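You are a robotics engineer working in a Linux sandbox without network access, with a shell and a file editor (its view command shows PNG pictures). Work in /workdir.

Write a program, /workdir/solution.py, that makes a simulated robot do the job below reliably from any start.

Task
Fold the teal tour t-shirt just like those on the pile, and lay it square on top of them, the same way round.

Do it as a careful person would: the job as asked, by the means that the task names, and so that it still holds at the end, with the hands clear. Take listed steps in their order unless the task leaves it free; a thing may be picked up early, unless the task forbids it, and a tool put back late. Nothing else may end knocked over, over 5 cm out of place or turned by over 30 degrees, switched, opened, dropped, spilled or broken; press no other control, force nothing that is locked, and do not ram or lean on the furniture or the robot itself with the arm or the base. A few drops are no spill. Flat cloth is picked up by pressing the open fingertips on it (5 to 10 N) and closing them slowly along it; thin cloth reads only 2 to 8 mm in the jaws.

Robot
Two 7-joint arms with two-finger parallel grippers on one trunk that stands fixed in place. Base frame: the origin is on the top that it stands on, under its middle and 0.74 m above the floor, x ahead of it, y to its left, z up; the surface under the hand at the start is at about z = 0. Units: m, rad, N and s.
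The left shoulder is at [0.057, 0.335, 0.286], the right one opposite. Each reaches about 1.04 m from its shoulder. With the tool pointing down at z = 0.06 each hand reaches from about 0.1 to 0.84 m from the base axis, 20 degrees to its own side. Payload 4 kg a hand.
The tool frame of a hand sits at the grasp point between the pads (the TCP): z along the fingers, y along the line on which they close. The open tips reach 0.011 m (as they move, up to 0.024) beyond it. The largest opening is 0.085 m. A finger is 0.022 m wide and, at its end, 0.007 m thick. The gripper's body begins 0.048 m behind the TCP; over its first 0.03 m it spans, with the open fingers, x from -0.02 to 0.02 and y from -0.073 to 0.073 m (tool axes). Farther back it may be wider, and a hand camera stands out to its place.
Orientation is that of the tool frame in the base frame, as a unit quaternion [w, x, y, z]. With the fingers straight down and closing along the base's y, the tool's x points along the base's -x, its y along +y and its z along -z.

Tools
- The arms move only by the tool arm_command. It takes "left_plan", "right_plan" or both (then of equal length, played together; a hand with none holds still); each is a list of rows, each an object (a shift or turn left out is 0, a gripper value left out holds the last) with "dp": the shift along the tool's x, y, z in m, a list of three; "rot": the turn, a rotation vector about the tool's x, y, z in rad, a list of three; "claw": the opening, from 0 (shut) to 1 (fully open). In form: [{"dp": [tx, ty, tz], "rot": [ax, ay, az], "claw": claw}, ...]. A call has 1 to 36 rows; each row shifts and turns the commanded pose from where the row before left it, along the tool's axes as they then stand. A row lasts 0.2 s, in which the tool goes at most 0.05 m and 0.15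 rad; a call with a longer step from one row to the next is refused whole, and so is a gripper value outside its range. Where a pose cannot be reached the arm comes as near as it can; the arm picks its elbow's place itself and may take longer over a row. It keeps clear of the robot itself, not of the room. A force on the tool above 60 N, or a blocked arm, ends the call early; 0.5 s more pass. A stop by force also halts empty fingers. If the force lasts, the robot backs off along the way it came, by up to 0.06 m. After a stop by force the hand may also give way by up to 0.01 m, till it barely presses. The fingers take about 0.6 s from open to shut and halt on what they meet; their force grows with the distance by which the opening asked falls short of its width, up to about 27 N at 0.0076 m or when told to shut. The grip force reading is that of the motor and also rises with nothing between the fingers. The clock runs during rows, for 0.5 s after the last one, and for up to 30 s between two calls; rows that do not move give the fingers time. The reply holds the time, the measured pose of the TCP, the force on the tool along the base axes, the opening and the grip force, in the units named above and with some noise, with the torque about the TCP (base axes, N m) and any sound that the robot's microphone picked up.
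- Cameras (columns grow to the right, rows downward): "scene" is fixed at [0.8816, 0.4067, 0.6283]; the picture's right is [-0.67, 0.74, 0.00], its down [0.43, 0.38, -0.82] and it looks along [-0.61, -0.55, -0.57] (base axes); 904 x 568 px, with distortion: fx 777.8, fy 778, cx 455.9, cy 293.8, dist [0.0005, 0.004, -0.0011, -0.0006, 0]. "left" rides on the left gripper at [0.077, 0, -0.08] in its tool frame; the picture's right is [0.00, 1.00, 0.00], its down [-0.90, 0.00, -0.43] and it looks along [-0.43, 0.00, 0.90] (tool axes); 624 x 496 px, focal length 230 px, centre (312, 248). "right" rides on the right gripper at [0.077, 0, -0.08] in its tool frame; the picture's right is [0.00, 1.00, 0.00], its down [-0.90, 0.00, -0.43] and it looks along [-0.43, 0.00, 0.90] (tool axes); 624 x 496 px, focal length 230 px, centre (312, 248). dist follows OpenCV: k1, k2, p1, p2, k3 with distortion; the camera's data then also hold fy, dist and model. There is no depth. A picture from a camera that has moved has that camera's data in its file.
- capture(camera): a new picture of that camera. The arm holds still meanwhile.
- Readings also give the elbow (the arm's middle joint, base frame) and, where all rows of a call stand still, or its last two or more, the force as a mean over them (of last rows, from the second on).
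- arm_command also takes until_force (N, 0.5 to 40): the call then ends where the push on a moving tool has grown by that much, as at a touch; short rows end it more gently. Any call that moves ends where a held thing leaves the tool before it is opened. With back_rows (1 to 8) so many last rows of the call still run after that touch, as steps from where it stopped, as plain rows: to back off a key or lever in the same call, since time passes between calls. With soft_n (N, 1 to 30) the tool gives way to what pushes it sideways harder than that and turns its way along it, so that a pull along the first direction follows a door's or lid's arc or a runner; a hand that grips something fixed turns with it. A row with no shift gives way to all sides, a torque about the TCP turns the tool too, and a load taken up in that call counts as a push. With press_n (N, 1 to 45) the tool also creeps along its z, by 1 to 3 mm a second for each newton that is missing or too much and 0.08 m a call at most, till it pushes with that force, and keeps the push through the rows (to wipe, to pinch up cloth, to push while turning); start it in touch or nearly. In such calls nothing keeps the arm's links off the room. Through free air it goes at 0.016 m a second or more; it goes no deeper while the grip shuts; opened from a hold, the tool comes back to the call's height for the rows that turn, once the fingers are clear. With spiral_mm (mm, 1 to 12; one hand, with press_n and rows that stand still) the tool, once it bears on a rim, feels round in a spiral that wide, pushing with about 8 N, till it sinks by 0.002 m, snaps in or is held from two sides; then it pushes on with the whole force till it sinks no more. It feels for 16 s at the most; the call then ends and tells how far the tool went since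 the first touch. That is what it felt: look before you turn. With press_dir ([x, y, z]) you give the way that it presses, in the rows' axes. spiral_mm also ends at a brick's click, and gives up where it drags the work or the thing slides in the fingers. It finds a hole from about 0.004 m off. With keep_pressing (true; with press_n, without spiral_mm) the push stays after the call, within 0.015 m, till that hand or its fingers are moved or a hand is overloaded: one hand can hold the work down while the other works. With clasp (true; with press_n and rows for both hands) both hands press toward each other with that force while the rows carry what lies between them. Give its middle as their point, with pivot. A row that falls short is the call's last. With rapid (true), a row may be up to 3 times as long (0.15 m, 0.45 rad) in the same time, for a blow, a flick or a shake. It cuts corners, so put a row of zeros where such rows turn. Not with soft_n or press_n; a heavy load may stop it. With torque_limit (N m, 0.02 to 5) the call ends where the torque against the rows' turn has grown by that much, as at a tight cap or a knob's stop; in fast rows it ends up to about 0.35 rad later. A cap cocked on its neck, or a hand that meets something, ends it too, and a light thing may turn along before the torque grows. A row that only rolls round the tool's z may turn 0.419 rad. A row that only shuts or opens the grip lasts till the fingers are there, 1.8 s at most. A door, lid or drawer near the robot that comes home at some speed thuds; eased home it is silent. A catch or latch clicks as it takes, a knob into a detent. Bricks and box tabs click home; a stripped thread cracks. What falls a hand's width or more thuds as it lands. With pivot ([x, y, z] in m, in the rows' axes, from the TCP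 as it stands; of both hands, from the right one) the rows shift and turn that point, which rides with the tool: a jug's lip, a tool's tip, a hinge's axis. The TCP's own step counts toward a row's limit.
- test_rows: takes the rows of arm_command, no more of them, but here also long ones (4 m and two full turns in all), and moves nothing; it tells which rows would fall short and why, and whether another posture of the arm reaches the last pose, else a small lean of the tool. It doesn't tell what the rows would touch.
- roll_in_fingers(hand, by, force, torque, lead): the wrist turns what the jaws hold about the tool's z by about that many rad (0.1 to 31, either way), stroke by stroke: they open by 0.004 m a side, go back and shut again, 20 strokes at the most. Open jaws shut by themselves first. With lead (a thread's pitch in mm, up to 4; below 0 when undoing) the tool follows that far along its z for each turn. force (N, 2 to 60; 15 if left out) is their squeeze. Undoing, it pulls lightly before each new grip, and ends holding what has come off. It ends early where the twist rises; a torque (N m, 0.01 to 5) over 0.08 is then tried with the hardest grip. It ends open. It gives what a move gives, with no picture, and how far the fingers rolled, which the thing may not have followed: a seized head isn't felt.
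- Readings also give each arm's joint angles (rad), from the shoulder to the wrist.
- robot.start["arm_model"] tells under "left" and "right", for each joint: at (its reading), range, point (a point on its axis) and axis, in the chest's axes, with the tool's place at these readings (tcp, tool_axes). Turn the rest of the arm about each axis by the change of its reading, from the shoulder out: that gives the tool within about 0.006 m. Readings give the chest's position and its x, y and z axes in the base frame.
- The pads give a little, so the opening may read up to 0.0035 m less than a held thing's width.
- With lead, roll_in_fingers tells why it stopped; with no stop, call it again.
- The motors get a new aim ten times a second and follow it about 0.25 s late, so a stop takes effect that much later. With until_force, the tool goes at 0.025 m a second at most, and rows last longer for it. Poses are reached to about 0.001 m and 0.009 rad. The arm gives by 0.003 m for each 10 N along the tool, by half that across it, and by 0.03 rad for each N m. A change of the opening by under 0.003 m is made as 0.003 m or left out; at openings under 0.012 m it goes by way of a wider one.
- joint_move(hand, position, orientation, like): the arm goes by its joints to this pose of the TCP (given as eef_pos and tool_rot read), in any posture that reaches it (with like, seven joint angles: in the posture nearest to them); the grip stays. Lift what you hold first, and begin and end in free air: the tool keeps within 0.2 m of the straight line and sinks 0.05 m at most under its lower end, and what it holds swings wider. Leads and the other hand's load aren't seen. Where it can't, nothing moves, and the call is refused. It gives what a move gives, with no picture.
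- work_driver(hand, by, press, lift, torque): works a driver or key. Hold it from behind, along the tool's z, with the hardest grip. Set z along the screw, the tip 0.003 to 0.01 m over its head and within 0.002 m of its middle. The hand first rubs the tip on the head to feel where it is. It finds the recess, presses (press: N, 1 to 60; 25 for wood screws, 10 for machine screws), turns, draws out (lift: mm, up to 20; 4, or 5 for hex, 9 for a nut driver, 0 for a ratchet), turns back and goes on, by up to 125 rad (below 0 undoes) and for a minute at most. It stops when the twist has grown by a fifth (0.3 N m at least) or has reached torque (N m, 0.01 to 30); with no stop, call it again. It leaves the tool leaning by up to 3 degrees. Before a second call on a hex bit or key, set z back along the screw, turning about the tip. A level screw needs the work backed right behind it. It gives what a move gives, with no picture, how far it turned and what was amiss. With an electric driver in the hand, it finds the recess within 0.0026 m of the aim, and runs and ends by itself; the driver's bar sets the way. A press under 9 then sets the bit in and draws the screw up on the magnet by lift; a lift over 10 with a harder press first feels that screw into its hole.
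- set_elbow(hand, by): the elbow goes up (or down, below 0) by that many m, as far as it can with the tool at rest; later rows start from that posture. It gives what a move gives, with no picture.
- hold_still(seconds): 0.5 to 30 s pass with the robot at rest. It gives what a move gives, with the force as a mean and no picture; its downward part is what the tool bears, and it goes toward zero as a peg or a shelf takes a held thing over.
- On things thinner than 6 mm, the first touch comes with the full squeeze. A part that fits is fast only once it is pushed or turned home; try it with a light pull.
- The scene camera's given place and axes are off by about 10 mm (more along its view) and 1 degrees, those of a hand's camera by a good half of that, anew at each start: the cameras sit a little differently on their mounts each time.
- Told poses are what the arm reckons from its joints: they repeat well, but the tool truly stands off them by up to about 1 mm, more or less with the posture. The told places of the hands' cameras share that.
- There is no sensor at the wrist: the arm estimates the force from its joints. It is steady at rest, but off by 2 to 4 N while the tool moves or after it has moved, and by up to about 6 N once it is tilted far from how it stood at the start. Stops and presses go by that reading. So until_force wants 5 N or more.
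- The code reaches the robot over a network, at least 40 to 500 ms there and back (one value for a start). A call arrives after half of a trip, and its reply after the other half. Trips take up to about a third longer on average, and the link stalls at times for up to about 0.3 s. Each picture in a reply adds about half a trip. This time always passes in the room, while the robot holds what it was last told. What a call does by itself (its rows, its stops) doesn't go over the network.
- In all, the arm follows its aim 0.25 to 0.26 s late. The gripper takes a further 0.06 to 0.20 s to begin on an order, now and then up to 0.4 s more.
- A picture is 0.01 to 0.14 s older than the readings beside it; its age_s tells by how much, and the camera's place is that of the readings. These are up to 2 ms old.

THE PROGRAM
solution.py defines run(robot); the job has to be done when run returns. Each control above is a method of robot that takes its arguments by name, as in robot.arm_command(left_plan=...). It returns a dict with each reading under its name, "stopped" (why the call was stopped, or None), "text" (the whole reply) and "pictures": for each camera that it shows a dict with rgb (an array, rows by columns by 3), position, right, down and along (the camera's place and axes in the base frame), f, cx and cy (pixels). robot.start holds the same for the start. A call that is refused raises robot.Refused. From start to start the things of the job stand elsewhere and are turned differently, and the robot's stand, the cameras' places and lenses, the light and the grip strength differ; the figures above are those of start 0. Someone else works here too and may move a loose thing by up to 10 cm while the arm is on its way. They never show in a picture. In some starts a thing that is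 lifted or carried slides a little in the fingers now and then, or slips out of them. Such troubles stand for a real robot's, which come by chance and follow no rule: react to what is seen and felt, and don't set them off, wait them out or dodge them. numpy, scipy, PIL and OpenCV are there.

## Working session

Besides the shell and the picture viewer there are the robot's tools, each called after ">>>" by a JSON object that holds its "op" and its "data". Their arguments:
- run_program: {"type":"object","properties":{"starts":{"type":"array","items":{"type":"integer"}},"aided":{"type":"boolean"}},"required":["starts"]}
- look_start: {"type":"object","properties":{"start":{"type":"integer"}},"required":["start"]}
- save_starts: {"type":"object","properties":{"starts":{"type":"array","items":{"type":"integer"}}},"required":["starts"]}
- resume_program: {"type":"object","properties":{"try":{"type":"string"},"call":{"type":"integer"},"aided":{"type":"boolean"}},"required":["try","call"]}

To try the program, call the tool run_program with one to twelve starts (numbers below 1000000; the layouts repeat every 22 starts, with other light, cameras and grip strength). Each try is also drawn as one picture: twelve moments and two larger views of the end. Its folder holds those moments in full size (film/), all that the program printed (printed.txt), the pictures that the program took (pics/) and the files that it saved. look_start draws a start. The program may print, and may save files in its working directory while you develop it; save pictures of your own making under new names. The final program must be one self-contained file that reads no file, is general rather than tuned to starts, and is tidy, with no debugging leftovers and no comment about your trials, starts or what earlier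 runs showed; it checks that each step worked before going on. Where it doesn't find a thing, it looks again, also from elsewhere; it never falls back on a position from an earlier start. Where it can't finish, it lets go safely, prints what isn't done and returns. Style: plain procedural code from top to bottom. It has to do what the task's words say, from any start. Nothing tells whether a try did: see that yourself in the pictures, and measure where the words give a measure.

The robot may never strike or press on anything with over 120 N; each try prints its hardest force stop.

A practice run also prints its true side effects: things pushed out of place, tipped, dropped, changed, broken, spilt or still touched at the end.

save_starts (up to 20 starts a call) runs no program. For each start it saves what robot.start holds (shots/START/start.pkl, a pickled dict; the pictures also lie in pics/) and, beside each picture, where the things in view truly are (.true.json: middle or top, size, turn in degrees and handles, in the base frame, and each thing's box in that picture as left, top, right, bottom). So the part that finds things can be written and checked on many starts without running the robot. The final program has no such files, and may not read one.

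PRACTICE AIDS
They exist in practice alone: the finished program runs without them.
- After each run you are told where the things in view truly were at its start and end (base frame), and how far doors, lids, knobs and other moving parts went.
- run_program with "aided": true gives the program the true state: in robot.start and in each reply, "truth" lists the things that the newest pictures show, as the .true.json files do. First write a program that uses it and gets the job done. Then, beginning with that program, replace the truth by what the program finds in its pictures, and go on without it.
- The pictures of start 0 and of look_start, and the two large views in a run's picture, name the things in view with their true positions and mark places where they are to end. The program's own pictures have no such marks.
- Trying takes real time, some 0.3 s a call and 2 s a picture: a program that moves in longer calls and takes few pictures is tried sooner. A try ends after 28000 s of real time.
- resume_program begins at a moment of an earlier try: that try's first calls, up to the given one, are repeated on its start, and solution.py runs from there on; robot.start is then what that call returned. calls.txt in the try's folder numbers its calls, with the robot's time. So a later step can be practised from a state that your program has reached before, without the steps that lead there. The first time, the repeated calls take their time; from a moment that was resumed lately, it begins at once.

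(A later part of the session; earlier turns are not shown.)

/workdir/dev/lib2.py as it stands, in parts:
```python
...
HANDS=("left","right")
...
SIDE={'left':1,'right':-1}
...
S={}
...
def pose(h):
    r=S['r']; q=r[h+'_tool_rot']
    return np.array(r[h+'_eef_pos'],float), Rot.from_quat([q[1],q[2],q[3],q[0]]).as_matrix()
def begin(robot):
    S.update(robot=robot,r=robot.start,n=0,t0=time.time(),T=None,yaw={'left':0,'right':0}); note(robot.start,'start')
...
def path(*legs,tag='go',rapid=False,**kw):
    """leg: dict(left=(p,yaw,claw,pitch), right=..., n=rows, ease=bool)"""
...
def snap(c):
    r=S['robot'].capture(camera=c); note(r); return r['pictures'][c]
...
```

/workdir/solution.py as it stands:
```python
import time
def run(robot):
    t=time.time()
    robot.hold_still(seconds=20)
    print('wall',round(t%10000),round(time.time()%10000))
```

View /workdir/pics/s.png

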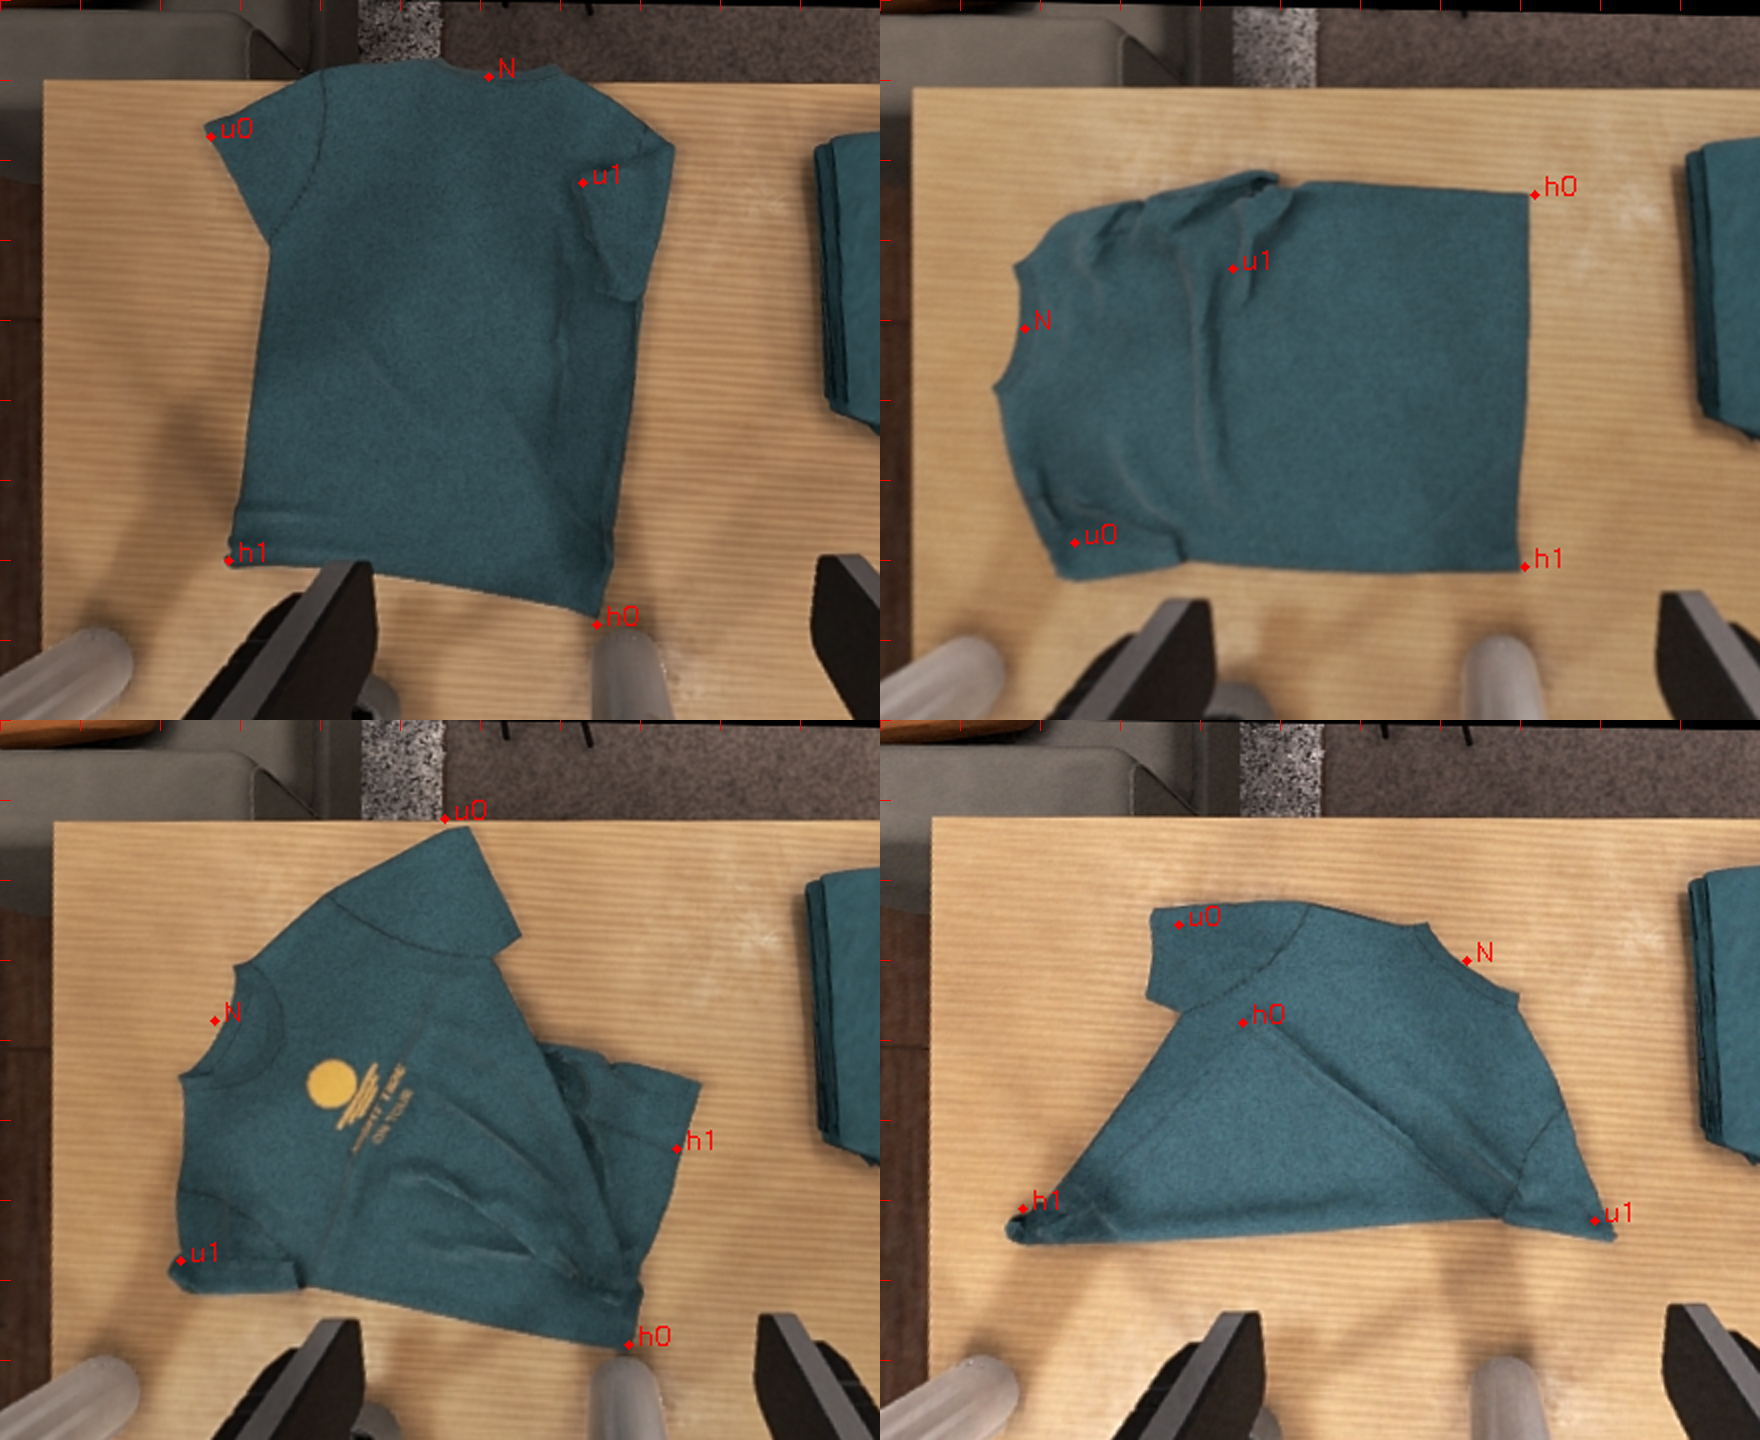

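View /workdir/runs/007_start219/film.png

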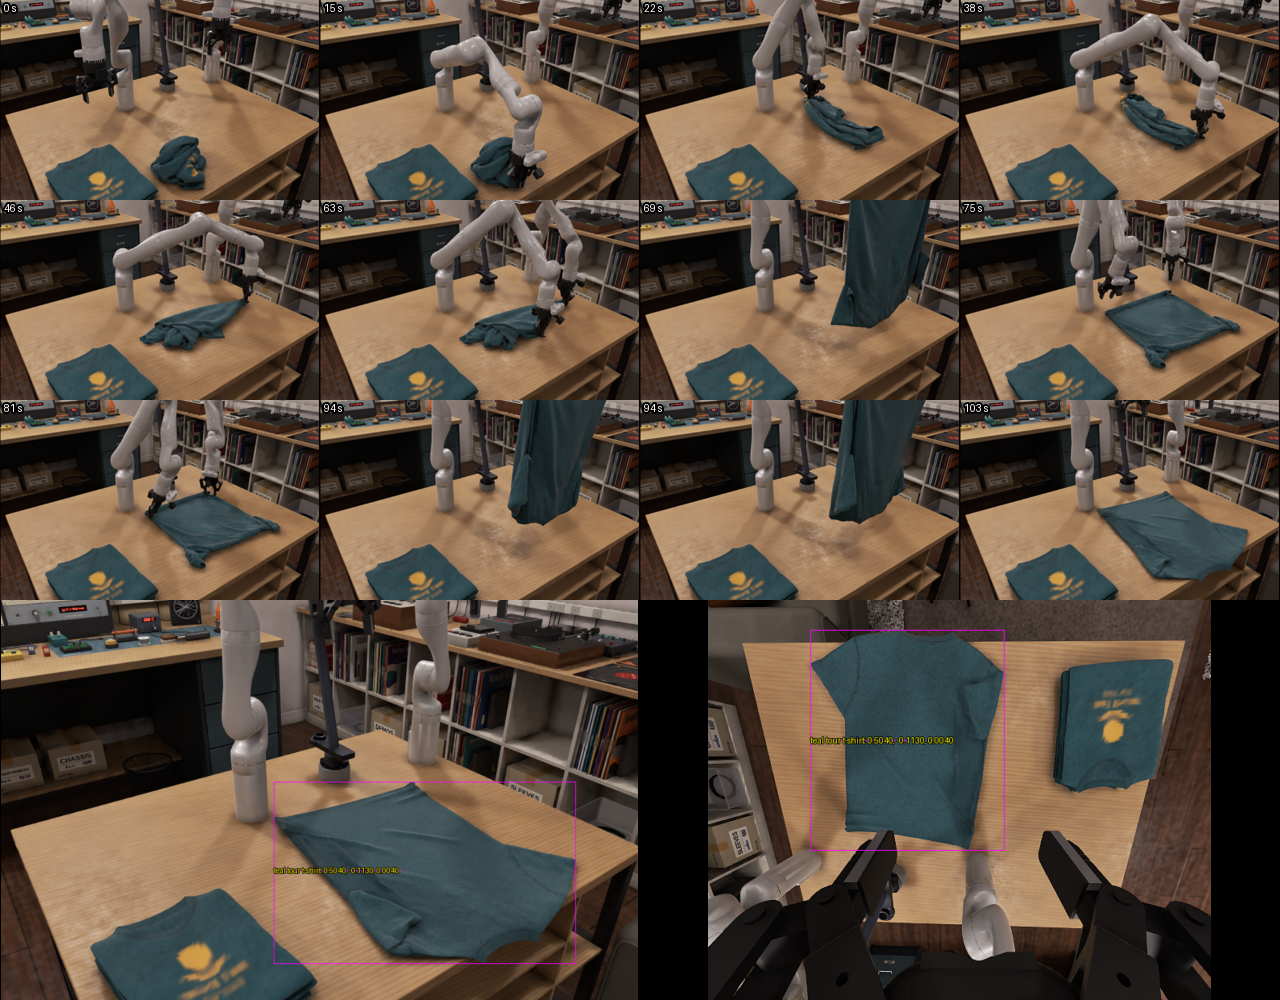

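```bash
cd /workdir; cat > dev/e4.py <<'E'
def shoot(name):
    for h in HANDS:
        p=snap(h); q,R=pose(h); S.setdefault('views',[]).append(dict(name=name,hand=h,pic=p,pos=q,R=R))
def run(robot):
    begin(robot)
    S['views']=[dict(name='start',hand=h,pic=robot.start['pictures'][h],pos=pose(h)[0],R=pose(h)[1]) for h in HANDS]
    turn={h:-SIDE[h]*np.sign(S['r'][h+'_joint angles'][6]) for h in HANDS}
    path({h:([0.42,-0.05+SIDE[h]*0.2,0.42],turn[h]*np.pi/2,1,0) for h in HANDS},rapid=True); shoot('side')
    path({h:([0.42,-0.05+SIDE[h]*0.2,0.55],0,1,0.2) for h in HANDS},rapid=True); shoot('look')
    path({h:([0.42,-0.05+SIDE[h]*0.2,0.55],0,0,0.2) for h in HANDS},{'n':2},rapid=True); shoot('shut')
    path({'left':([0.4,0.42,0.6],0.3,0,0.45),'right':([0.6,-0.45,0.6],-0.3,0,0.55)},rapid=True); shoot('out')
    path({h:([0.5,-0.1+SIDE[h]*0.16,0.32],-turn[h]*1.0,0,0.2) for h in HANDS},rapid=True); shoot('low')
    path({h:([0.3,SIDE[h]*0.22,0.62],0,0,0.45) for h in HANDS},rapid=True); shoot('high')
    path({h:([0.25,SIDE[h]*0.68,0.55],SIDE[h]*1.0,0,0.1) for h in HANDS},rapid=True); shoot('wide')
    pickle.dump(dict(views=S['views'],scene=snap('scene'),truth=robot.start.get('truth')),open('views.pkl','wb'))
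E
cat dev/lib2.py dev/e4.py > solution.py
```

```text
(no output)
```

>>> {"op": "run_program", "data": {"starts": [22,23,24,25,26,27,28,29,30,31,32], "aided": true}}

```text
start 22: the program ran to its end; ended at 21 s after 22 calls; force stops 0; side effects: none; picture: runs/010_start22/film.png
truly, at the start (base frame, m): teal tour t-shirt middle [0.553, -0.042, 0.041], its own corners (two of the hem, then the upper outer ends) [[0.442, -0.131, 0.002], [0.538, -0.032, 0.001], [0.57, -0.156, 0.003], [0.449, -0.057, 0.001]], the middle of its top edge [0.637, 0.07, 0.009], 13% lying open; folded tour t-shirt middle [0.694, -0.292, 0.049], turned 118.0 degrees; folded tour t-shirt middle [0.686, -0.293, 0.029], turned 119.0 degrees; folded tour t-shirt middle [0.687, -0.302, 0.009], turned 116.0 degrees
truly, at the end (base frame, m): teal tour t-shirt middle [0.553, -0.042, 0.041], its own corners (two of the hem, then the upper outer ends) [[0.442, -0.131, 0.002], [0.538, -0.032, 0.001], [0.57, -0.156, 0.003], [0.449, -0.057, 0.001]], the middle of its top edge [0.637, 0.07, 0.009], 13% lying open

start 23: the program ran to its end; ended at 18 s after 22 calls; force stops 0; side effects: none; picture: runs/010_start23/film.png
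truly, at the start (base frame, m): teal tour t-shirt middle [0.488, 0.022, 0.041], its own corners (two of the hem, then the upper outer ends) [[0.358, -0.038, 0.002], [0.476, 0.036, 0.001], [0.477, -0.093, 0.003], [0.384, 0.033, 0.001]], the middle of its top edge [0.597, 0.11, 0.009], 13% lying open; folded tour t-shirt middle [0.681, -0.306, 0.049], turned 126.0 degrees; folded tour t-shirt middle [0.666, -0.302, 0.029], turned 127.0 degrees; folded tour t-shirt middle [0.668, -0.312, 0.009], turned 124.0 degrees
truly, at the end (base frame, m): teal tour t-shirt middle [0.488, 0.022, 0.041], its own corners (two of the hem, then the upper outer ends) [[0.358, -0.038, 0.002], [0.476, 0.036, 0.001], [0.477, -0.093, 0.003], [0.384, 0.033, 0.001]], the middle of its top edge [0.597, 0.11, 0.009], 13% lying open

start 24: the program ran to its end; ended at 19 s after 22 calls; force stops 0; side effects: none; picture: runs/010_start24/film.png
truly, at the start (base frame, m): teal tour t-shirt middle [0.279, -0.005, 0.041], its own corners (two of the hem, then the upper outer ends) [[0.189, -0.116, 0.002], [0.262, 0.002, 0.001], [0.32, -0.113, 0.003], [0.181, -0.041, 0.001]], the middle of its top edge [0.338, 0.123, 0.009], 13% lying open; folded tour t-shirt middle [0.523, -0.244, 0.049], turned 123.0 degrees; folded tour t-shirt middle [0.51, -0.241, 0.029], turned 124.0 degrees; folded tour t-shirt middle [0.511, -0.251, 0.009], turned 122.0 degrees
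truly, at the end (base frame, m): teal tour t-shirt middle [0.279, -0.005, 0.041], its own corners (two of the hem, then the upper outer ends) [[0.189, -0.116, 0.002], [0.262, 0.002, 0.001], [0.32, -0.113, 0.003], [0.181, -0.041, 0.001]], the middle of its top edge [0.338, 0.123, 0.009], 13% lying open

start 25: the program ran to its end; ended at 19 s after 22 calls; force stops 0; side effects: none; picture: runs/010_start25/film.png
truly, at the start (base frame, m): teal tour t-shirt middle [0.47, 0.103, 0.041], its own corners (two of the hem, then the upper outer ends) [[0.337, 0.153, 0.002], [0.472, 0.121, 0.001], [0.381, 0.031, 0.003], [0.405, 0.185, 0.001]], the middle of its top edge [0.61, 0.087, 0.009], 13% lying open; folded tour t-shirt middle [0.357, -0.24, 0.049], turned 95.0 degrees; folded tour t-shirt middle [0.348, -0.243, 0.029], turned 97.0 degrees; folded tour t-shirt middle [0.343, -0.246, 0.009], turned 94.0 degrees
truly, at the end (base frame, m): teal tour t-shirt middle [0.47, 0.103, 0.041], its own corners (two of the hem, then the upper outer ends) [[0.337, 0.153, 0.002], [0.472, 0.121, 0.001], [0.381, 0.031, 0.003], [0.405, 0.185, 0.001]], the middle of its top edge [0.61, 0.087, 0.009], 13% lying open

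start 26: the program ran to its end; ended at 17 s after 22 calls; force stops 0; side effects: none; picture: runs/010_start26/film.png
truly, at the start (base frame, m): teal tour t-shirt middle [0.571, 0.041, 0.041], its own corners (two of the hem, then the upper outer ends) [[0.437, -0.006, 0.002], [0.56, 0.056, 0.001], [0.549, -0.072, 0.003], [0.468, 0.062, 0.001]], the middle of its top edge [0.688, 0.119, 0.009], 13% lying open; folded tour t-shirt middle [0.787, -0.262, 0.049], turned 144.0 degrees; folded tour t-shirt middle [0.78, -0.268, 0.029], turned 145.0 degrees; folded tour t-shirt middle [0.784, -0.278, 0.009], turned 142.0 degrees
truly, at the end (base frame, m): teal tour t-shirt middle [0.571, 0.041, 0.041], its own corners (two of the hem, then the upper outer ends) [[0.437, -0.006, 0.002], [0.56, 0.056, 0.001], [0.549, -0.072, 0.003], [0.468, 0.062, 0.001]], the middle of its top edge [0.688, 0.119, 0.009], 13% lying open

start 27: the program ran to its end; ended at 26 s after 22 calls; force stops 0; side effects: none; picture: runs/010_start27/film.png
truly, at the start (base frame, m): teal tour t-shirt middle [0.402, -0.264, 0.041], its own corners (two of the hem, then the upper outer ends) [[0.271, -0.32, 0.002], [0.39, -0.25, 0.001], [0.387, -0.379, 0.003], [0.298, -0.25, 0.001]], the middle of its top edge [0.513, -0.179, 0.009], 13% lying open; folded tour t-shirt middle [0.613, -0.423, 0.049], turned 143.0 degrees; folded tour t-shirt middle [0.607, -0.43, 0.029], turned 144.0 degrees; folded tour t-shirt middle [0.609, -0.439, 0.009], turned 141.0 degrees
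truly, at the end (base frame, m): teal tour t-shirt middle [0.402, -0.264, 0.041], its own corners (two of the hem, then the upper outer ends) [[0.271, -0.32, 0.002], [0.39, -0.25, 0.001], [0.387, -0.379, 0.003], [0.298, -0.25, 0.001]], the middle of its top edge [0.513, -0.179, 0.009], 13% lying open

start 28: the program ran to its end; ended at 22 s after 22 calls; force stops 0; side effects: none; picture: runs/010_start28/film.png
truly, at the start (base frame, m): teal tour t-shirt middle [0.442, -0.002, 0.041], its own corners (two of the hem, then the upper outer ends) [[0.304, 0.035, 0.002], [0.441, 0.017, 0.001], [0.359, -0.083, 0.003], [0.369, 0.074, 0.001]], the middle of its top edge [0.582, -0.004, 0.009], 13% lying open; folded tour t-shirt middle [0.453, -0.36, 0.049], turned 91.0 degrees; folded tour t-shirt middle [0.444, -0.357, 0.029], turned 92.0 degrees; folded tour t-shirt middle [0.437, -0.36, 0.009], turned 90.0 degrees
truly, at the end (base frame, m): teal tour t-shirt middle [0.442, -0.002, 0.041], its own corners (two of the hem, then the upper outer ends) [[0.304, 0.035, 0.002], [0.441, 0.017, 0.001], [0.359, -0.083, 0.003], [0.369, 0.074, 0.001]], the middle of its top edge [0.582, -0.004, 0.009], 13% lying open

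start 29: the program ran to its end; ended at 24 s after 22 calls; force stops 0; side effects: none; picture: runs/010_start29/film.png
truly, at the start (base frame, m): teal tour t-shirt middle [0.511, -0.109, 0.041], its own corners (two of the hem, then the upper outer ends) [[0.402, -0.201, 0.002], [0.496, -0.099, 0.001], [0.531, -0.223, 0.003], [0.408, -0.126, 0.001]], the middle of its top edge [0.594, 0.005, 0.009], 13% lying open; folded tour t-shirt middle [0.687, -0.375, 0.049], turned 118.0 degrees; folded tour t-shirt middle [0.679, -0.375, 0.029], turned 119.0 degrees; folded tour t-shirt middle [0.68, -0.385, 0.009], turned 116.0 degrees
truly, at the end (base frame, m): teal tour t-shirt middle [0.511, -0.109, 0.041], its own corners (two of the hem, then the upper outer ends) [[0.402, -0.201, 0.002], [0.496, -0.099, 0.001], [0.531, -0.223, 0.003], [0.408, -0.126, 0.001]], the middle of its top edge [0.594, 0.005, 0.009], 13% lying open

start 30: the program ran to its end; ended at 21 s after 22 calls; force stops 0; side effects: none; picture: runs/010_start30/film.png
truly, at the start (base frame, m): teal tour t-shirt middle [0.291, 0.044, 0.041], its own corners (two of the hem, then the upper outer ends) [[0.151, 0.017, 0.002], [0.282, 0.06, 0.001], [0.252, -0.065, 0.003], [0.192, 0.08, 0.001]], the middle of its top edge [0.418, 0.103, 0.009], 13% lying open; folded tour t-shirt middle [0.576, -0.244, 0.049], turned 144.0 degrees; folded tour t-shirt middle [0.569, -0.249, 0.029], turned 145.0 degrees; folded tour t-shirt middle [0.573, -0.26, 0.009], turned 142.0 degrees
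truly, at the end (base frame, m): teal tour t-shirt middle [0.291, 0.044, 0.041], its own corners (two of the hem, then the upper outer ends) [[0.151, 0.017, 0.002], [0.282, 0.06, 0.001], [0.252, -0.065, 0.003], [0.192, 0.08, 0.001]], the middle of its top edge [0.418, 0.103, 0.009], 13% lying open

start 31: the program ran to its end; ended at 23 s after 22 calls; force stops 0; side effects: none; picture: runs/010_start31/film.png
truly, at the start (base frame, m): teal tour t-shirt middle [0.387, 0.092, 0.041], its own corners (two of the hem, then the upper outer ends) [[0.246, 0.107, 0.002], [0.384, 0.11, 0.001], [0.319, -0.001, 0.003], [0.303, 0.155, 0.001]], the middle of its top edge [0.526, 0.112, 0.009], 13% lying open; folded tour t-shirt middle [0.371, -0.255, 0.049], turned 85.0 degrees; folded tour t-shirt middle [0.362, -0.244, 0.029], turned 86.0 degrees; folded tour t-shirt middle [0.356, -0.247, 0.009], turned 83.0 degrees
truly, at the end (base frame, m): teal tour t-shirt middle [0.387, 0.092, 0.041], its own corners (two of the hem, then the upper outer ends) [[0.246, 0.107, 0.002], [0.384, 0.11, 0.001], [0.319, -0.001, 0.003], [0.303, 0.155, 0.001]], the middle of its top edge [0.526, 0.112, 0.009], 13% lying open

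start 32: the program ran to its end; ended at 22 s after 22 calls; force stops 0; side effects: none; picture: runs/010_start32/film.png
truly, at the start (base frame, m): teal tour t-shirt middle [0.474, 0.032, 0.041], its own corners (two of the hem, then the upper outer ends) [[0.37, -0.066, 0.002], [0.458, 0.041, 0.001], [0.5, -0.081, 0.003], [0.372, 0.009, 0.001]], the middle of its top edge [0.55, 0.15, 0.009], 13% lying open; folded tour t-shirt middle [0.616, -0.246, 0.049], turned 131.0 degrees; folded tour t-shirt middle [0.602, -0.247, 0.029], turned 132.0 degrees; folded tour t-shirt middle [0.601, -0.253, 0.009], turned 130.0 degrees
truly, at the end (base frame, m): teal tour t-shirt middle [0.474, 0.032, 0.041], its own corners (two of the hem, then the upper outer ends) [[0.37, -0.066, 0.002], [0.458, 0.041, 0.001], [0.5, -0.081, 0.003], [0.372, 0.009, 0.001]], the middle of its top edge [0.55, 0.15, 0.009], 13% lying open
```

>>> {"op": "run_program", "data": {"starts": [33,34,35,36,37,38,39,40,41,42,43], "aided": true}}

```text
start 33: the program ran to its end; ended at 22 s after 22 calls; force stops 0; side effects: none; picture: runs/011_start33/film.png
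truly, at the start (base frame, m): teal tour t-shirt middle [0.366, 0.321, 0.041], its own corners (two of the hem, then the upper outer ends) [[0.249, 0.24, 0.002], [0.352, 0.333, 0.001], [0.375, 0.206, 0.003], [0.261, 0.315, 0.001]], the middle of its top edge [0.459, 0.427, 0.009], 13% lying open; folded tour t-shirt middle [0.622, 0.027, 0.049], turned 122.0 degrees; folded tour t-shirt middle [0.61, 0.03, 0.029], turned 124.0 degrees; folded tour t-shirt middle [0.611, 0.02, 0.009], turned 121.0 degrees
truly, at the end (base frame, m): teal tour t-shirt middle [0.366, 0.321, 0.041], its own corners (two of the hem, then the upper outer ends) [[0.249, 0.24, 0.002], [0.352, 0.333, 0.001], [0.375, 0.206, 0.003], [0.261, 0.315, 0.001]], the middle of its top edge [0.459, 0.427, 0.009], 13% lying open

start 34: the program ran to its end; ended at 21 s after 22 calls; force stops 0; side effects: none; picture: runs/011_start34/film.png
truly, at the start (base frame, m): teal tour t-shirt middle [0.425, 0.015, 0.041], its own corners (two of the hem, then the upper outer ends) [[0.312, 0.103, 0.002], [0.432, 0.033, 0.001], [0.318, -0.028, 0.003], [0.387, 0.113, 0.001]], the middle of its top edge [0.554, -0.041, 0.009], 13% lying open; folded tour t-shirt middle [0.437, -0.31, 0.049], turned 84.0 degrees; folded tour t-shirt middle [0.427, -0.298, 0.029], turned 85.0 degrees; folded tour t-shirt middle [0.422, -0.301, 0.009], turned 82.0 degrees
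truly, at the end (base frame, m): teal tour t-shirt middle [0.425, 0.015, 0.041], its own corners (two of the hem, then the upper outer ends) [[0.312, 0.103, 0.002], [0.432, 0.033, 0.001], [0.318, -0.028, 0.003], [0.387, 0.113, 0.001]], the middle of its top edge [0.554, -0.041, 0.009], 13% lying open

start 35: the program ran to its end; ended at 21 s after 22 calls; force stops 0; side effects: none; picture: runs/011_start35/film.png
truly, at the start (base frame, m): teal tour t-shirt middle [0.347, 0.022, 0.041], its own corners (two of the hem, then the upper outer ends) [[0.223, -0.048, 0.002], [0.334, 0.035, 0.001], [0.345, -0.093, 0.003], [0.242, 0.025, 0.001]], the middle of its top edge [0.448, 0.119, 0.009], 13% lying open; folded tour t-shirt middle [0.66, -0.256, 0.049], turned 136.0 degrees; folded tour t-shirt middle [0.651, -0.261, 0.029], turned 137.0 degrees; folded tour t-shirt middle [0.649, -0.267, 0.009], turned 135.0 degrees
truly, at the end (base frame, m): teal tour t-shirt middle [0.347, 0.022, 0.041], its own corners (two of the hem, then the upper outer ends) [[0.223, -0.048, 0.002], [0.334, 0.035, 0.001], [0.345, -0.093, 0.003], [0.242, 0.025, 0.001]], the middle of its top edge [0.448, 0.119, 0.009], 13% lying open

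start 36: the program ran to its end; ended at 20 s after 22 calls; force stops 0; side effects: none; picture: runs/011_start36/film.png
truly, at the start (base frame, m): teal tour t-shirt middle [0.288, -0.004, 0.041], its own corners (two of the hem, then the upper outer ends) [[0.146, -0.022, 0.002], [0.28, 0.012, 0.001], [0.242, -0.11, 0.003], [0.191, 0.038, 0.001]], the middle of its top edge [0.418, 0.047, 0.009], 13% lying open; folded tour t-shirt middle [0.482, -0.259, 0.049], turned 133.0 degrees; folded tour t-shirt middle [0.469, -0.262, 0.029], turned 134.0 degrees; folded tour t-shirt middle [0.468, -0.268, 0.009], turned 132.0 degrees
truly, at the end (base frame, m): teal tour t-shirt middle [0.288, -0.004, 0.041], its own corners (two of the hem, then the upper outer ends) [[0.146, -0.022, 0.002], [0.28, 0.012, 0.001], [0.242, -0.11, 0.003], [0.191, 0.038, 0.001]], the middle of its top edge [0.418, 0.047, 0.009], 13% lying open

start 37: the program ran to its end; ended at 21 s after 22 calls; force stops 0; side effects: none; picture: runs/011_start37/film.png
truly, at the start (base frame, m): teal tour t-shirt middle [0.519, -0.311, 0.041], its own corners (two of the hem, then the upper outer ends) [[0.395, -0.382, 0.002], [0.505, -0.298, 0.001], [0.518, -0.426, 0.003], [0.414, -0.309, 0.001]], the middle of its top edge [0.62, -0.214, 0.009], 13% lying open; folded tour t-shirt middle [0.638, -0.58, 0.049], turned 143.0 degrees; folded tour t-shirt middle [0.633, -0.587, 0.029], turned 144.0 degrees; folded tour t-shirt middle [0.635, -0.597, 0.009], turned 141.0 degrees
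truly, at the end (base frame, m): teal tour t-shirt middle [0.519, -0.311, 0.041], its own corners (two of the hem, then the upper outer ends) [[0.395, -0.382, 0.002], [0.505, -0.298, 0.001], [0.518, -0.426, 0.003], [0.414, -0.309, 0.001]], the middle of its top edge [0.62, -0.214, 0.009], 13% lying open

start 38: the program ran to its end; ended at 17 s after 22 calls; force stops 0; side effects: none; picture: runs/011_start38/film.png
truly, at the start (base frame, m): teal tour t-shirt middle [0.495, 0.059, 0.041], its own corners (two of the hem, then the upper outer ends) [[0.372, -0.012, 0.002], [0.482, 0.071, 0.001], [0.494, -0.057, 0.003], [0.39, 0.061, 0.001]], the middle of its top edge [0.596, 0.156, 0.009], 13% lying open; folded tour t-shirt middle [0.627, -0.29, 0.049], turned 139.0 degrees; folded tour t-shirt middle [0.621, -0.297, 0.029], turned 140.0 degrees; folded tour t-shirt middle [0.62, -0.303, 0.009], turned 138.0 degrees
truly, at the end (base frame, m): teal tour t-shirt middle [0.495, 0.059, 0.041], its own corners (two of the hem, then the upper outer ends) [[0.372, -0.012, 0.002], [0.482, 0.071, 0.001], [0.494, -0.057, 0.003], [0.39, 0.061, 0.001]], the middle of its top edge [0.596, 0.156, 0.009], 13% lying open

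start 39: the program ran to its end; ended at 23 s after 22 calls; force stops 0; side effects: none; picture: runs/011_start39/film.png
truly, at the start (base frame, m): teal tour t-shirt middle [0.5, -0.163, 0.041], its own corners (two of the hem, then the upper outer ends) [[0.367, -0.215, 0.002], [0.489, -0.148, 0.001], [0.482, -0.277, 0.003], [0.396, -0.145, 0.001]], the middle of its top edge [0.614, -0.082, 0.009], 13% lying open; folded tour t-shirt middle [0.679, -0.409, 0.049], turned 131.0 degrees; folded tour t-shirt middle [0.666, -0.41, 0.029], turned 132.0 degrees; folded tour t-shirt middle [0.664, -0.416, 0.009], turned 130.0 degrees
truly, at the end (base frame, m): teal tour t-shirt middle [0.5, -0.163, 0.041], its own corners (two of the hem, then the upper outer ends) [[0.367, -0.215, 0.002], [0.489, -0.148, 0.001], [0.482, -0.277, 0.003], [0.396, -0.145, 0.001]], the middle of its top edge [0.614, -0.082, 0.009], 13% lying open

start 40: the program ran to its end; ended at 18 s after 22 calls; force stops 0; side effects: none; picture: runs/011_start40/film.png
truly, at the start (base frame, m): teal tour t-shirt middle [0.504, -0.046, 0.041], its own corners (two of the hem, then the upper outer ends) [[0.377, -0.112, 0.002], [0.491, -0.033, 0.001], [0.498, -0.161, 0.003], [0.399, -0.04, 0.001]], the middle of its top edge [0.608, 0.048, 0.009], 13% lying open; folded tour t-shirt middle [0.722, -0.285, 0.049], turned 149.0 degrees; folded tour t-shirt middle [0.712, -0.287, 0.029], turned 150.0 degrees; folded tour t-shirt middle [0.716, -0.297, 0.009], turned 147.0 degrees
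truly, at the end (base frame, m): teal tour t-shirt middle [0.504, -0.046, 0.041], its own corners (two of the hem, then the upper outer ends) [[0.377, -0.112, 0.002], [0.491, -0.033, 0.001], [0.498, -0.161, 0.003], [0.399, -0.04, 0.001]], the middle of its top edge [0.608, 0.048, 0.009], 13% lying open

start 41: the program ran to its end; ended at 19 s after 22 calls; force stops 0; side effects: none; picture: runs/011_start41/film.png
truly, at the start (base frame, m): teal tour t-shirt middle [0.474, 0.072, 0.041], its own corners (two of the hem, then the upper outer ends) [[0.332, 0.086, 0.002], [0.471, 0.09, 0.001], [0.407, -0.021, 0.003], [0.39, 0.135, 0.001]], the middle of its top edge [0.613, 0.093, 0.009], 13% lying open; folded tour t-shirt middle [0.481, -0.296, 0.049], turned 97.0 degrees; folded tour t-shirt middle [0.472, -0.297, 0.029], turned 98.0 degrees; folded tour t-shirt middle [0.467, -0.305, 0.009], turned 96.0 degrees
truly, at the end (base frame, m): teal tour t-shirt middle [0.474, 0.072, 0.041], its own corners (two of the hem, then the upper outer ends) [[0.332, 0.086, 0.002], [0.471, 0.09, 0.001], [0.407, -0.021, 0.003], [0.39, 0.135, 0.001]], the middle of its top edge [0.613, 0.093, 0.009], 13% lying open

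start 42: the program ran to its end; ended at 19 s after 22 calls; force stops 0; side effects: none; picture: runs/011_start42/film.png
truly, at the start (base frame, m): teal tour t-shirt middle [0.522, -0.247, 0.041], its own corners (two of the hem, then the upper outer ends) [[0.419, -0.345, 0.002], [0.506, -0.238, 0.001], [0.549, -0.359, 0.003], [0.42, -0.27, 0.001]], the middle of its top edge [0.597, -0.128, 0.009], 13% lying open; folded tour t-shirt middle [0.781, -0.448, 0.049], turned 129.0 degrees; folded tour t-shirt middle [0.766, -0.447, 0.029], turned 130.0 degrees; folded tour t-shirt middle [0.764, -0.452, 0.009], turned 127.0 degrees
truly, at the end (base frame, m): teal tour t-shirt middle [0.522, -0.247, 0.041], its own corners (two of the hem, then the upper outer ends) [[0.419, -0.345, 0.002], [0.506, -0.238, 0.001], [0.549, -0.359, 0.003], [0.42, -0.27, 0.001]], the middle of its top edge [0.597, -0.128, 0.009], 13% lying open

start 43: the program ran to its end; ended at 26 s after 22 calls; force stops 0; side effects: none; picture: runs/011_start43/film.png
truly, at the start (base frame, m): teal tour t-shirt middle [0.622, -0.396, 0.041], its own corners (two of the hem, then the upper outer ends) [[0.484, -0.358, 0.002], [0.621, -0.377, 0.001], [0.539, -0.476, 0.003], [0.549, -0.32, 0.001]], the middle of its top edge [0.762, -0.399, 0.009], 13% lying open; folded tour t-shirt middle [0.536, -0.707, 0.049], turned 94.0 degrees; folded tour t-shirt middle [0.527, -0.709, 0.029], turned 95.0 degrees; folded tour t-shirt middle [0.521, -0.712, 0.009], turned 93.0 degrees
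truly, at the end (base frame, m): teal tour t-shirt middle [0.622, -0.396, 0.041], its own corners (two of the hem, then the upper outer ends) [[0.484, -0.358, 0.002], [0.621, -0.377, 0.001], [0.539, -0.476, 0.003], [0.549, -0.32, 0.001]], the middle of its top edge [0.762, -0.399, 0.009], 13% lying open
```

```bash
cd /workdir; grep -h ERR runs/01[01]_*/log.txt | head -30; grep -B2 ERR runs/01[01]_*/log.txt | cut -c1-200 | head -40; python - <<'E'
import pickle,cv2,numpy as np
t=[]
for d in ['010_start22','011_start36']:
    V=pickle.load(open(f'runs/{d}/views.pkl','rb'))['views']
    for v in V:
        im=cv2.resize(v['pic']['rgb'],None,fx=0.38,fy=0.38,interpolation=cv2.INTER_AREA)[...,::-1].copy(); cv2.putText(im,v['name']+v['hand'][0],(3,14),0,0.5,(0,255,255),1); t.append(im)
cv2.imwrite('pics/s.png',np.vstack([np.hstack(t[i:i+8]) for i in range(0,32,8)]))
print(V[3]['pic'].keys(), [ (k,v) for k,v in V[3]['pic'].items() if k!='rgb'])
E
```

```text
dict_keys(['position', 'right', 'down', 'along', 'f', 'cx', 'cy', 'age_s', 'rgb']) [('position', array([ 0.4198, -0.1733,  0.5005])), ('right', array([ 1.   , -0.001, -0.003])), ('down', array([ 5.000e-04, -9.023e-01,  4.310e-01])), ('along', array([-0.0031, -0.431 , -0.9023])), ('f', 230.2), ('cx', 312.0), ('cy', 248.0), ('age_s', 0.034)]
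```

View /workdir/pics/s.png

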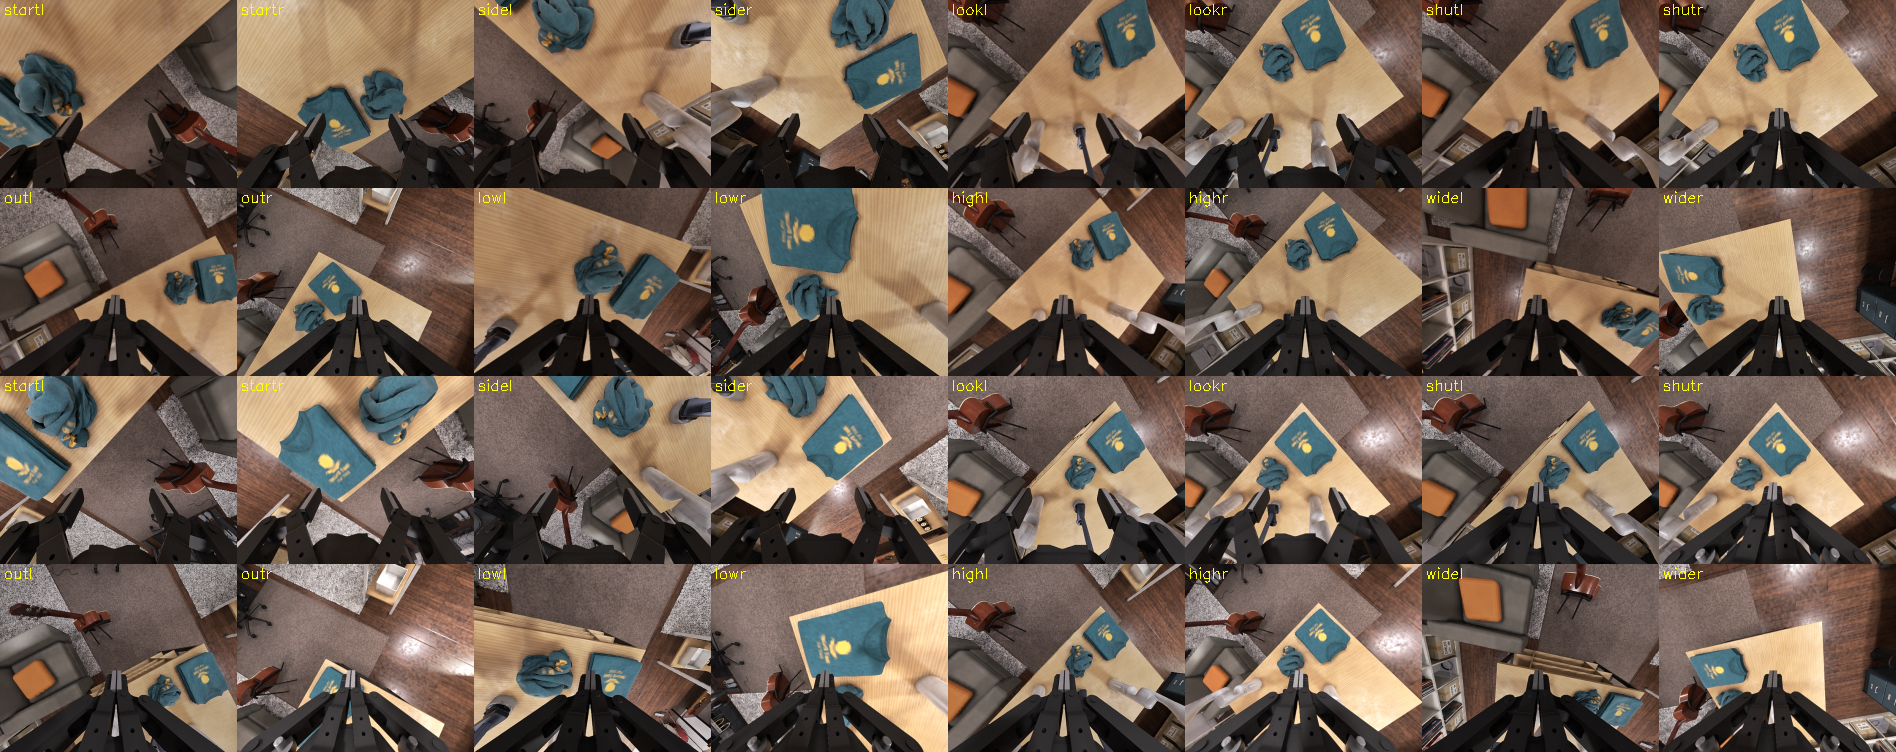

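```bash
cd /workdir; cat > dev/cal.py <<'E'
import numpy as np, cv2, pickle, glob, time, itertools
from scipy.spatial.transform import Rotation as Rot
from scipy.optimize import least_squares
def rv(v): return Rot.from_rotvec(v).as_matrix()
def cam(p,m):
    C=np.stack([p['right'],p['down'],p['along']],1); return p['position']+C@m[:3],C@rv(m[3:])
def features(p):
    g=cv2.createCLAHE(3,(6,6)).apply(cv2.cvtColor(p['rgb'],cv2.COLOR_RGB2GRAY))
    m=np.full(g.shape,255,np.uint8); m[int(p['cy'])+40:]=0
    k,d=cv2.SIFT_create(1500,contrastThreshold=0.02,enable_precise_upscale=True).detectAndCompute(g,m)
    uv=np.array([q.pt for q in k]); return np.c_[(uv-[p['cx']-OFF,p['cy']-OFF])/p['f'],np.ones(len(uv))],d
OFF=0.5
def calibrate(views):
    F=[features(p) for h,p in views]; pairs=[]
    for i,j in itertools.combinations(range(len(views)),2):
        if np.linalg.norm(views[i][1]['position']-views[j][1]['position'])<0.05: continue
        m=[(a.queryIdx,a.trainIdx) for a,b in cv2.BFMatcher().knnMatch(F[i][1],F[j][1],2) if a.distance<0.75*b.distance]
        if len(m)>3: m=np.array(m); pairs.append([i,j,F[i][0][m[:,0]],F[j][0][m[:,1]]])
    def errs(x):
        c=[cam(p,x[:6] if h=='left' else x[6:]) for h,p in views]; out=[]
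        for i,j,a,b in pairs:
            t=c[j][0]-c[i][0]; A=a@c[i][1].T; B=b@c[j][1].T; na=np.cross(t,A); nb=np.cross(B,t)
            out.append(230*(na*B).sum(1)/np.sqrt(((na@c[j][1])[:,:2]**2).sum(1)+((nb@c[i][1])[:,:2]**2).sum(1)))
        return out
    x=np.zeros(12); sig=np.tile([0.005]*3+[0.01]*3,2)
    for gate,sc in((14,3),(4,1),(1.5,0.4)):
        for q,e in zip(pairs,errs(x)): k=abs(e)<gate; q[2],q[3]=q[2][k],q[3][k]
        x=least_squares(lambda x:np.concatenate(errs(x)+[0.5*x/sig]),x,x_scale=sig,loss='cauchy',f_scale=sc).x
    e=np.concatenate(errs(x)); return {'left':x[:6],'right':x[6:]},len(e),e.std()
def sun(p,m,z=0.059):
    f=p['rgb'].astype(float); y=(f[...,0]>f[...,2]*1.9)&(f[...,0]>110)&(f[...,1]>0.6*f[...,0])
    return y
if __name__=='__main__':
    import sys
    res={}
    for d in sorted(glob.glob('runs/01[01]_*'),key=lambda d:int(d.split('start')[1])):
        D=pickle.load(open(d+'/views.pkl','rb')); t=time.time(); k=int(d.split('start')[1])
        A,n,s=calibrate([(v['hand'],v['pic']) for v in D['views']]); t=time.time()-t
        B,n2,s2=calibrate([(v['hand'],v['pic']) for v in D['views'] if v['name'] in('start','side','look','high','low')])
        f=lambda m:(m*1000).round().astype(int).tolist()
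        print(k,'%.1fs'%t,n,'%.2f'%s,f(A['left']),f(A['right']),n2,'diff',f(B['left']-A['left']),f(B['right']-A['right'])); res[k]=(A,B)
    pickle.dump(res,open('dev/cal.pkl','wb'))
E
python dev/cal.py
```

```text
22 3.2s 1748 0.41 [5, 0, 1, 9, -8, -8] [-1, -3, -1, 9, -8, -3] 543 diff [0, 0, 1, 0, 2, -2] [-1, 0, -1, -1, 2, -1]
23 3.2s 2226 0.39 [1, -4, -4, 2, 4, -9] [-4, -5, -5, 0, -4, -5] 671 diff [-1, 0, 0, 0, 2, -1] [-1, -1, -1, -1, 1, -1]
24 3.0s 6847 0.33 [-3, 2, 1, 5, -2, 4] [3, -5, 0, -3, 4, -2] 2375 diff [-2, 1, 1, 1, 3, -3] [-1, 0, 1, 1, 3, -4]
25 3.0s 2919 0.36 [-1, 2, -12, 4, 6, -6] [1, -4, 9, 5, 5, 5] 1080 diff [0, 0, 1, 0, 1, -2] [0, -1, 1, -1, 1, -1]
26 3.2s 1933 0.41 [-2, 0, -5, -2, 3, -2] [4, -3, -11, -3, 6, -1] 589 diff [1, 1, -1, 1, -1, 0] [0, 1, 0, 1, 0, 1]
27 3.2s 6318 0.27 [0, 4, -5, -3, 5, 5] [-2, 1, -5, -3, -2, -5] 2447 diff [1, 1, -1, 0, -1, 1] [0, 1, -2, 0, 0, 1]
28 3.1s 2031 0.35 [3, -3, 3, -5, 8, -4] [1, 2, -5, -4, -5, 1] 681 diff [-1, 0, 0, 0, 1, -1] [0, 0, 1, 0, 1, -1]
29 3.2s 3918 0.31 [0, -1, 0, 13, 11, 1] [-2, -8, -7, 0, 1, 7] 1123 diff [-1, 0, 0, 0, 1, -1] [0, 0, 0, 0, 1, -1]
30 3.1s 4746 0.34 [0, -1, 1, 6, 10, -7] [-10, -1, 1, -7, 3, 1] 1599 diff [-1, 1, -1, 0, 1, -1] [0, 0, 1, 1, 2, -2]
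31 2.9s 1673 0.40 [-4, -5, -3, -1, -13, 4] [-2, 0, 4, -8, -11, -8] 591 diff [0, 0, -1, 0, 1, -1] [0, 0, -1, 0, 0, -1]
32 3.4s 2664 0.37 [-6, 1, 6, 0, -5, -1] [-2, -1, 6, 12, 1, 0] 744 diff [0, -1, 2, -1, 0, 0] [0, -1, 1, -1, 0, 1]
33 3.1s 5049 0.36 [4, 0, -5, -4, 7, 2] [-2, -1, -12, 6, 5, -7] 1478 diff [1, 1, 1, 2, -3, 1] [0, 3, -1, 2, -1, 2]
34 3.0s 2526 0.35 [2, -1, 4, -8, -2, 6] [5, 0, -8, 4, -6, 10] 953 diff [0, 0, 0, 0, 0, -1] [0, 0, 0, 0, 0, -1]
35 3.1s 2963 0.33 [1, -2, -4, -9, 5, 3] [3, 7, 0, -7, 0, 6] 932 diff [0, 1, 0, 1, 1, -1] [-1, 0, -1, 0, 1, -1]
36 3.4s 11163 0.20 [3, 0, 2, 3, 1, -5] [7, -2, -8, 0, -1, 5] 3823 diff [-1, 0, -1, 0, 1, -1] [0, 0, -1, 0, 1, -1]
37 3.3s 5891 0.27 [-1, -3, -2, 0, -4, 0] [-1, 3, -4, -5, -7, -7] 2269 diff [-1, 0, 0, 0, 1, 0] [-1, 0, 0, 0, 0, 1]
38 3.5s 5365 0.28 [6, -4, -2, -6, 0, -2] [2, -5, -1, -3, 5, -6] 1486 diff [-1, 1, -2, 0, 1, -1] [0, 0, 0, 0, 1, -1]
39 3.1s 1613 0.44 [4, -3, 4, 4, 0, -9] [4, -6, 4, -1, 0, -1] 593 diff [0, -1, 2, 0, -1, 2] [0, 0, 2, 1, -1, 2]
40 3.1s 2409 0.38 [-2, 1, 0, 10, -10, 2] [-1, 4, -3, 2, -5, 2] 635 diff [0, -2, 1, -1, -1, 2] [1, -2, 1, -2, -2, 2]
41 3.0s 2800 0.31 [4, 0, -1, 3, 1, -5] [8, 3, -2, 4, -4, 2] 915 diff [0, 0, 1, 0, 0, 1] [0, -1, 3, 1, 0, 1]
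42 3.3s 2533 0.37 [10, 2, 0, 1, 11, -3] [4, -4, 6, -5, 7, 1] 933 diff [0, -1, 2, -1, 0, 1] [0, -1, 2, -1, -1, 3]
43 3.1s 1108 0.47 [-5, -2, -2, -3, -4, -13] [2, 3, -1, 5, 9, 2] 378 diff [1, 0, -1, 0, -1, 0] [0, 0, -1, -1, -1, 0]
```

```bash
cd /workdir; cat > dev/tab.py <<'E'
import sys; sys.path.insert(0,'dev')
from cal import *
RES=0.005
GX,GY=np.meshgrid(np.arange(1.25,-0.95,-RES),np.arange(1.1,-1.3,-RES),indexing='ij')
def ortho(p,m,z=0,GX=GX,GY=GY):
    o,C=cam(p,m); d=(np.stack([GX,GY,GX*0+z],-1)-o)@C; w=np.maximum(d[...,2],1e-3)
    u=np.clip(p['cx']-OFF+p['f']*d[...,0]/w,-9,2000).astype(np.float32); v=np.clip(p['cy']-OFF+p['f']*d[...,1]/w,-9,2000).astype(np.float32)
    return cv2.remap(p['rgb'],u,v,cv2.INTER_LINEAR),u,v
if __name__=='__main__':
  cal=pickle.load(open('dev/cal.pkl','rb')); t=[]
  for k in (22,25,36,37):
    D=pickle.load(open(glob.glob('runs/01[01]_start%d'%k)[0]+'/views.pkl','rb'))
    for v in D['views']:
        if v['name'] in('look','high'):
            t.append(ortho(v['pic'],cal[k][0][v['hand']])[0][...,::-1])
  cv2.imwrite('pics/s.png',np.vstack([np.hstack(t[i:i+4]) for i in range(0,16,4)]))
  D=pickle.load(open('runs/010_start22/views.pkl','rb')); cv2.imwrite('pics/s2.png',np.hstack([D['views'][i]['pic']['rgb'][...,::-1] for i in (4,5)]))
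E
python dev/tab.py
```

```text
(no output)
```

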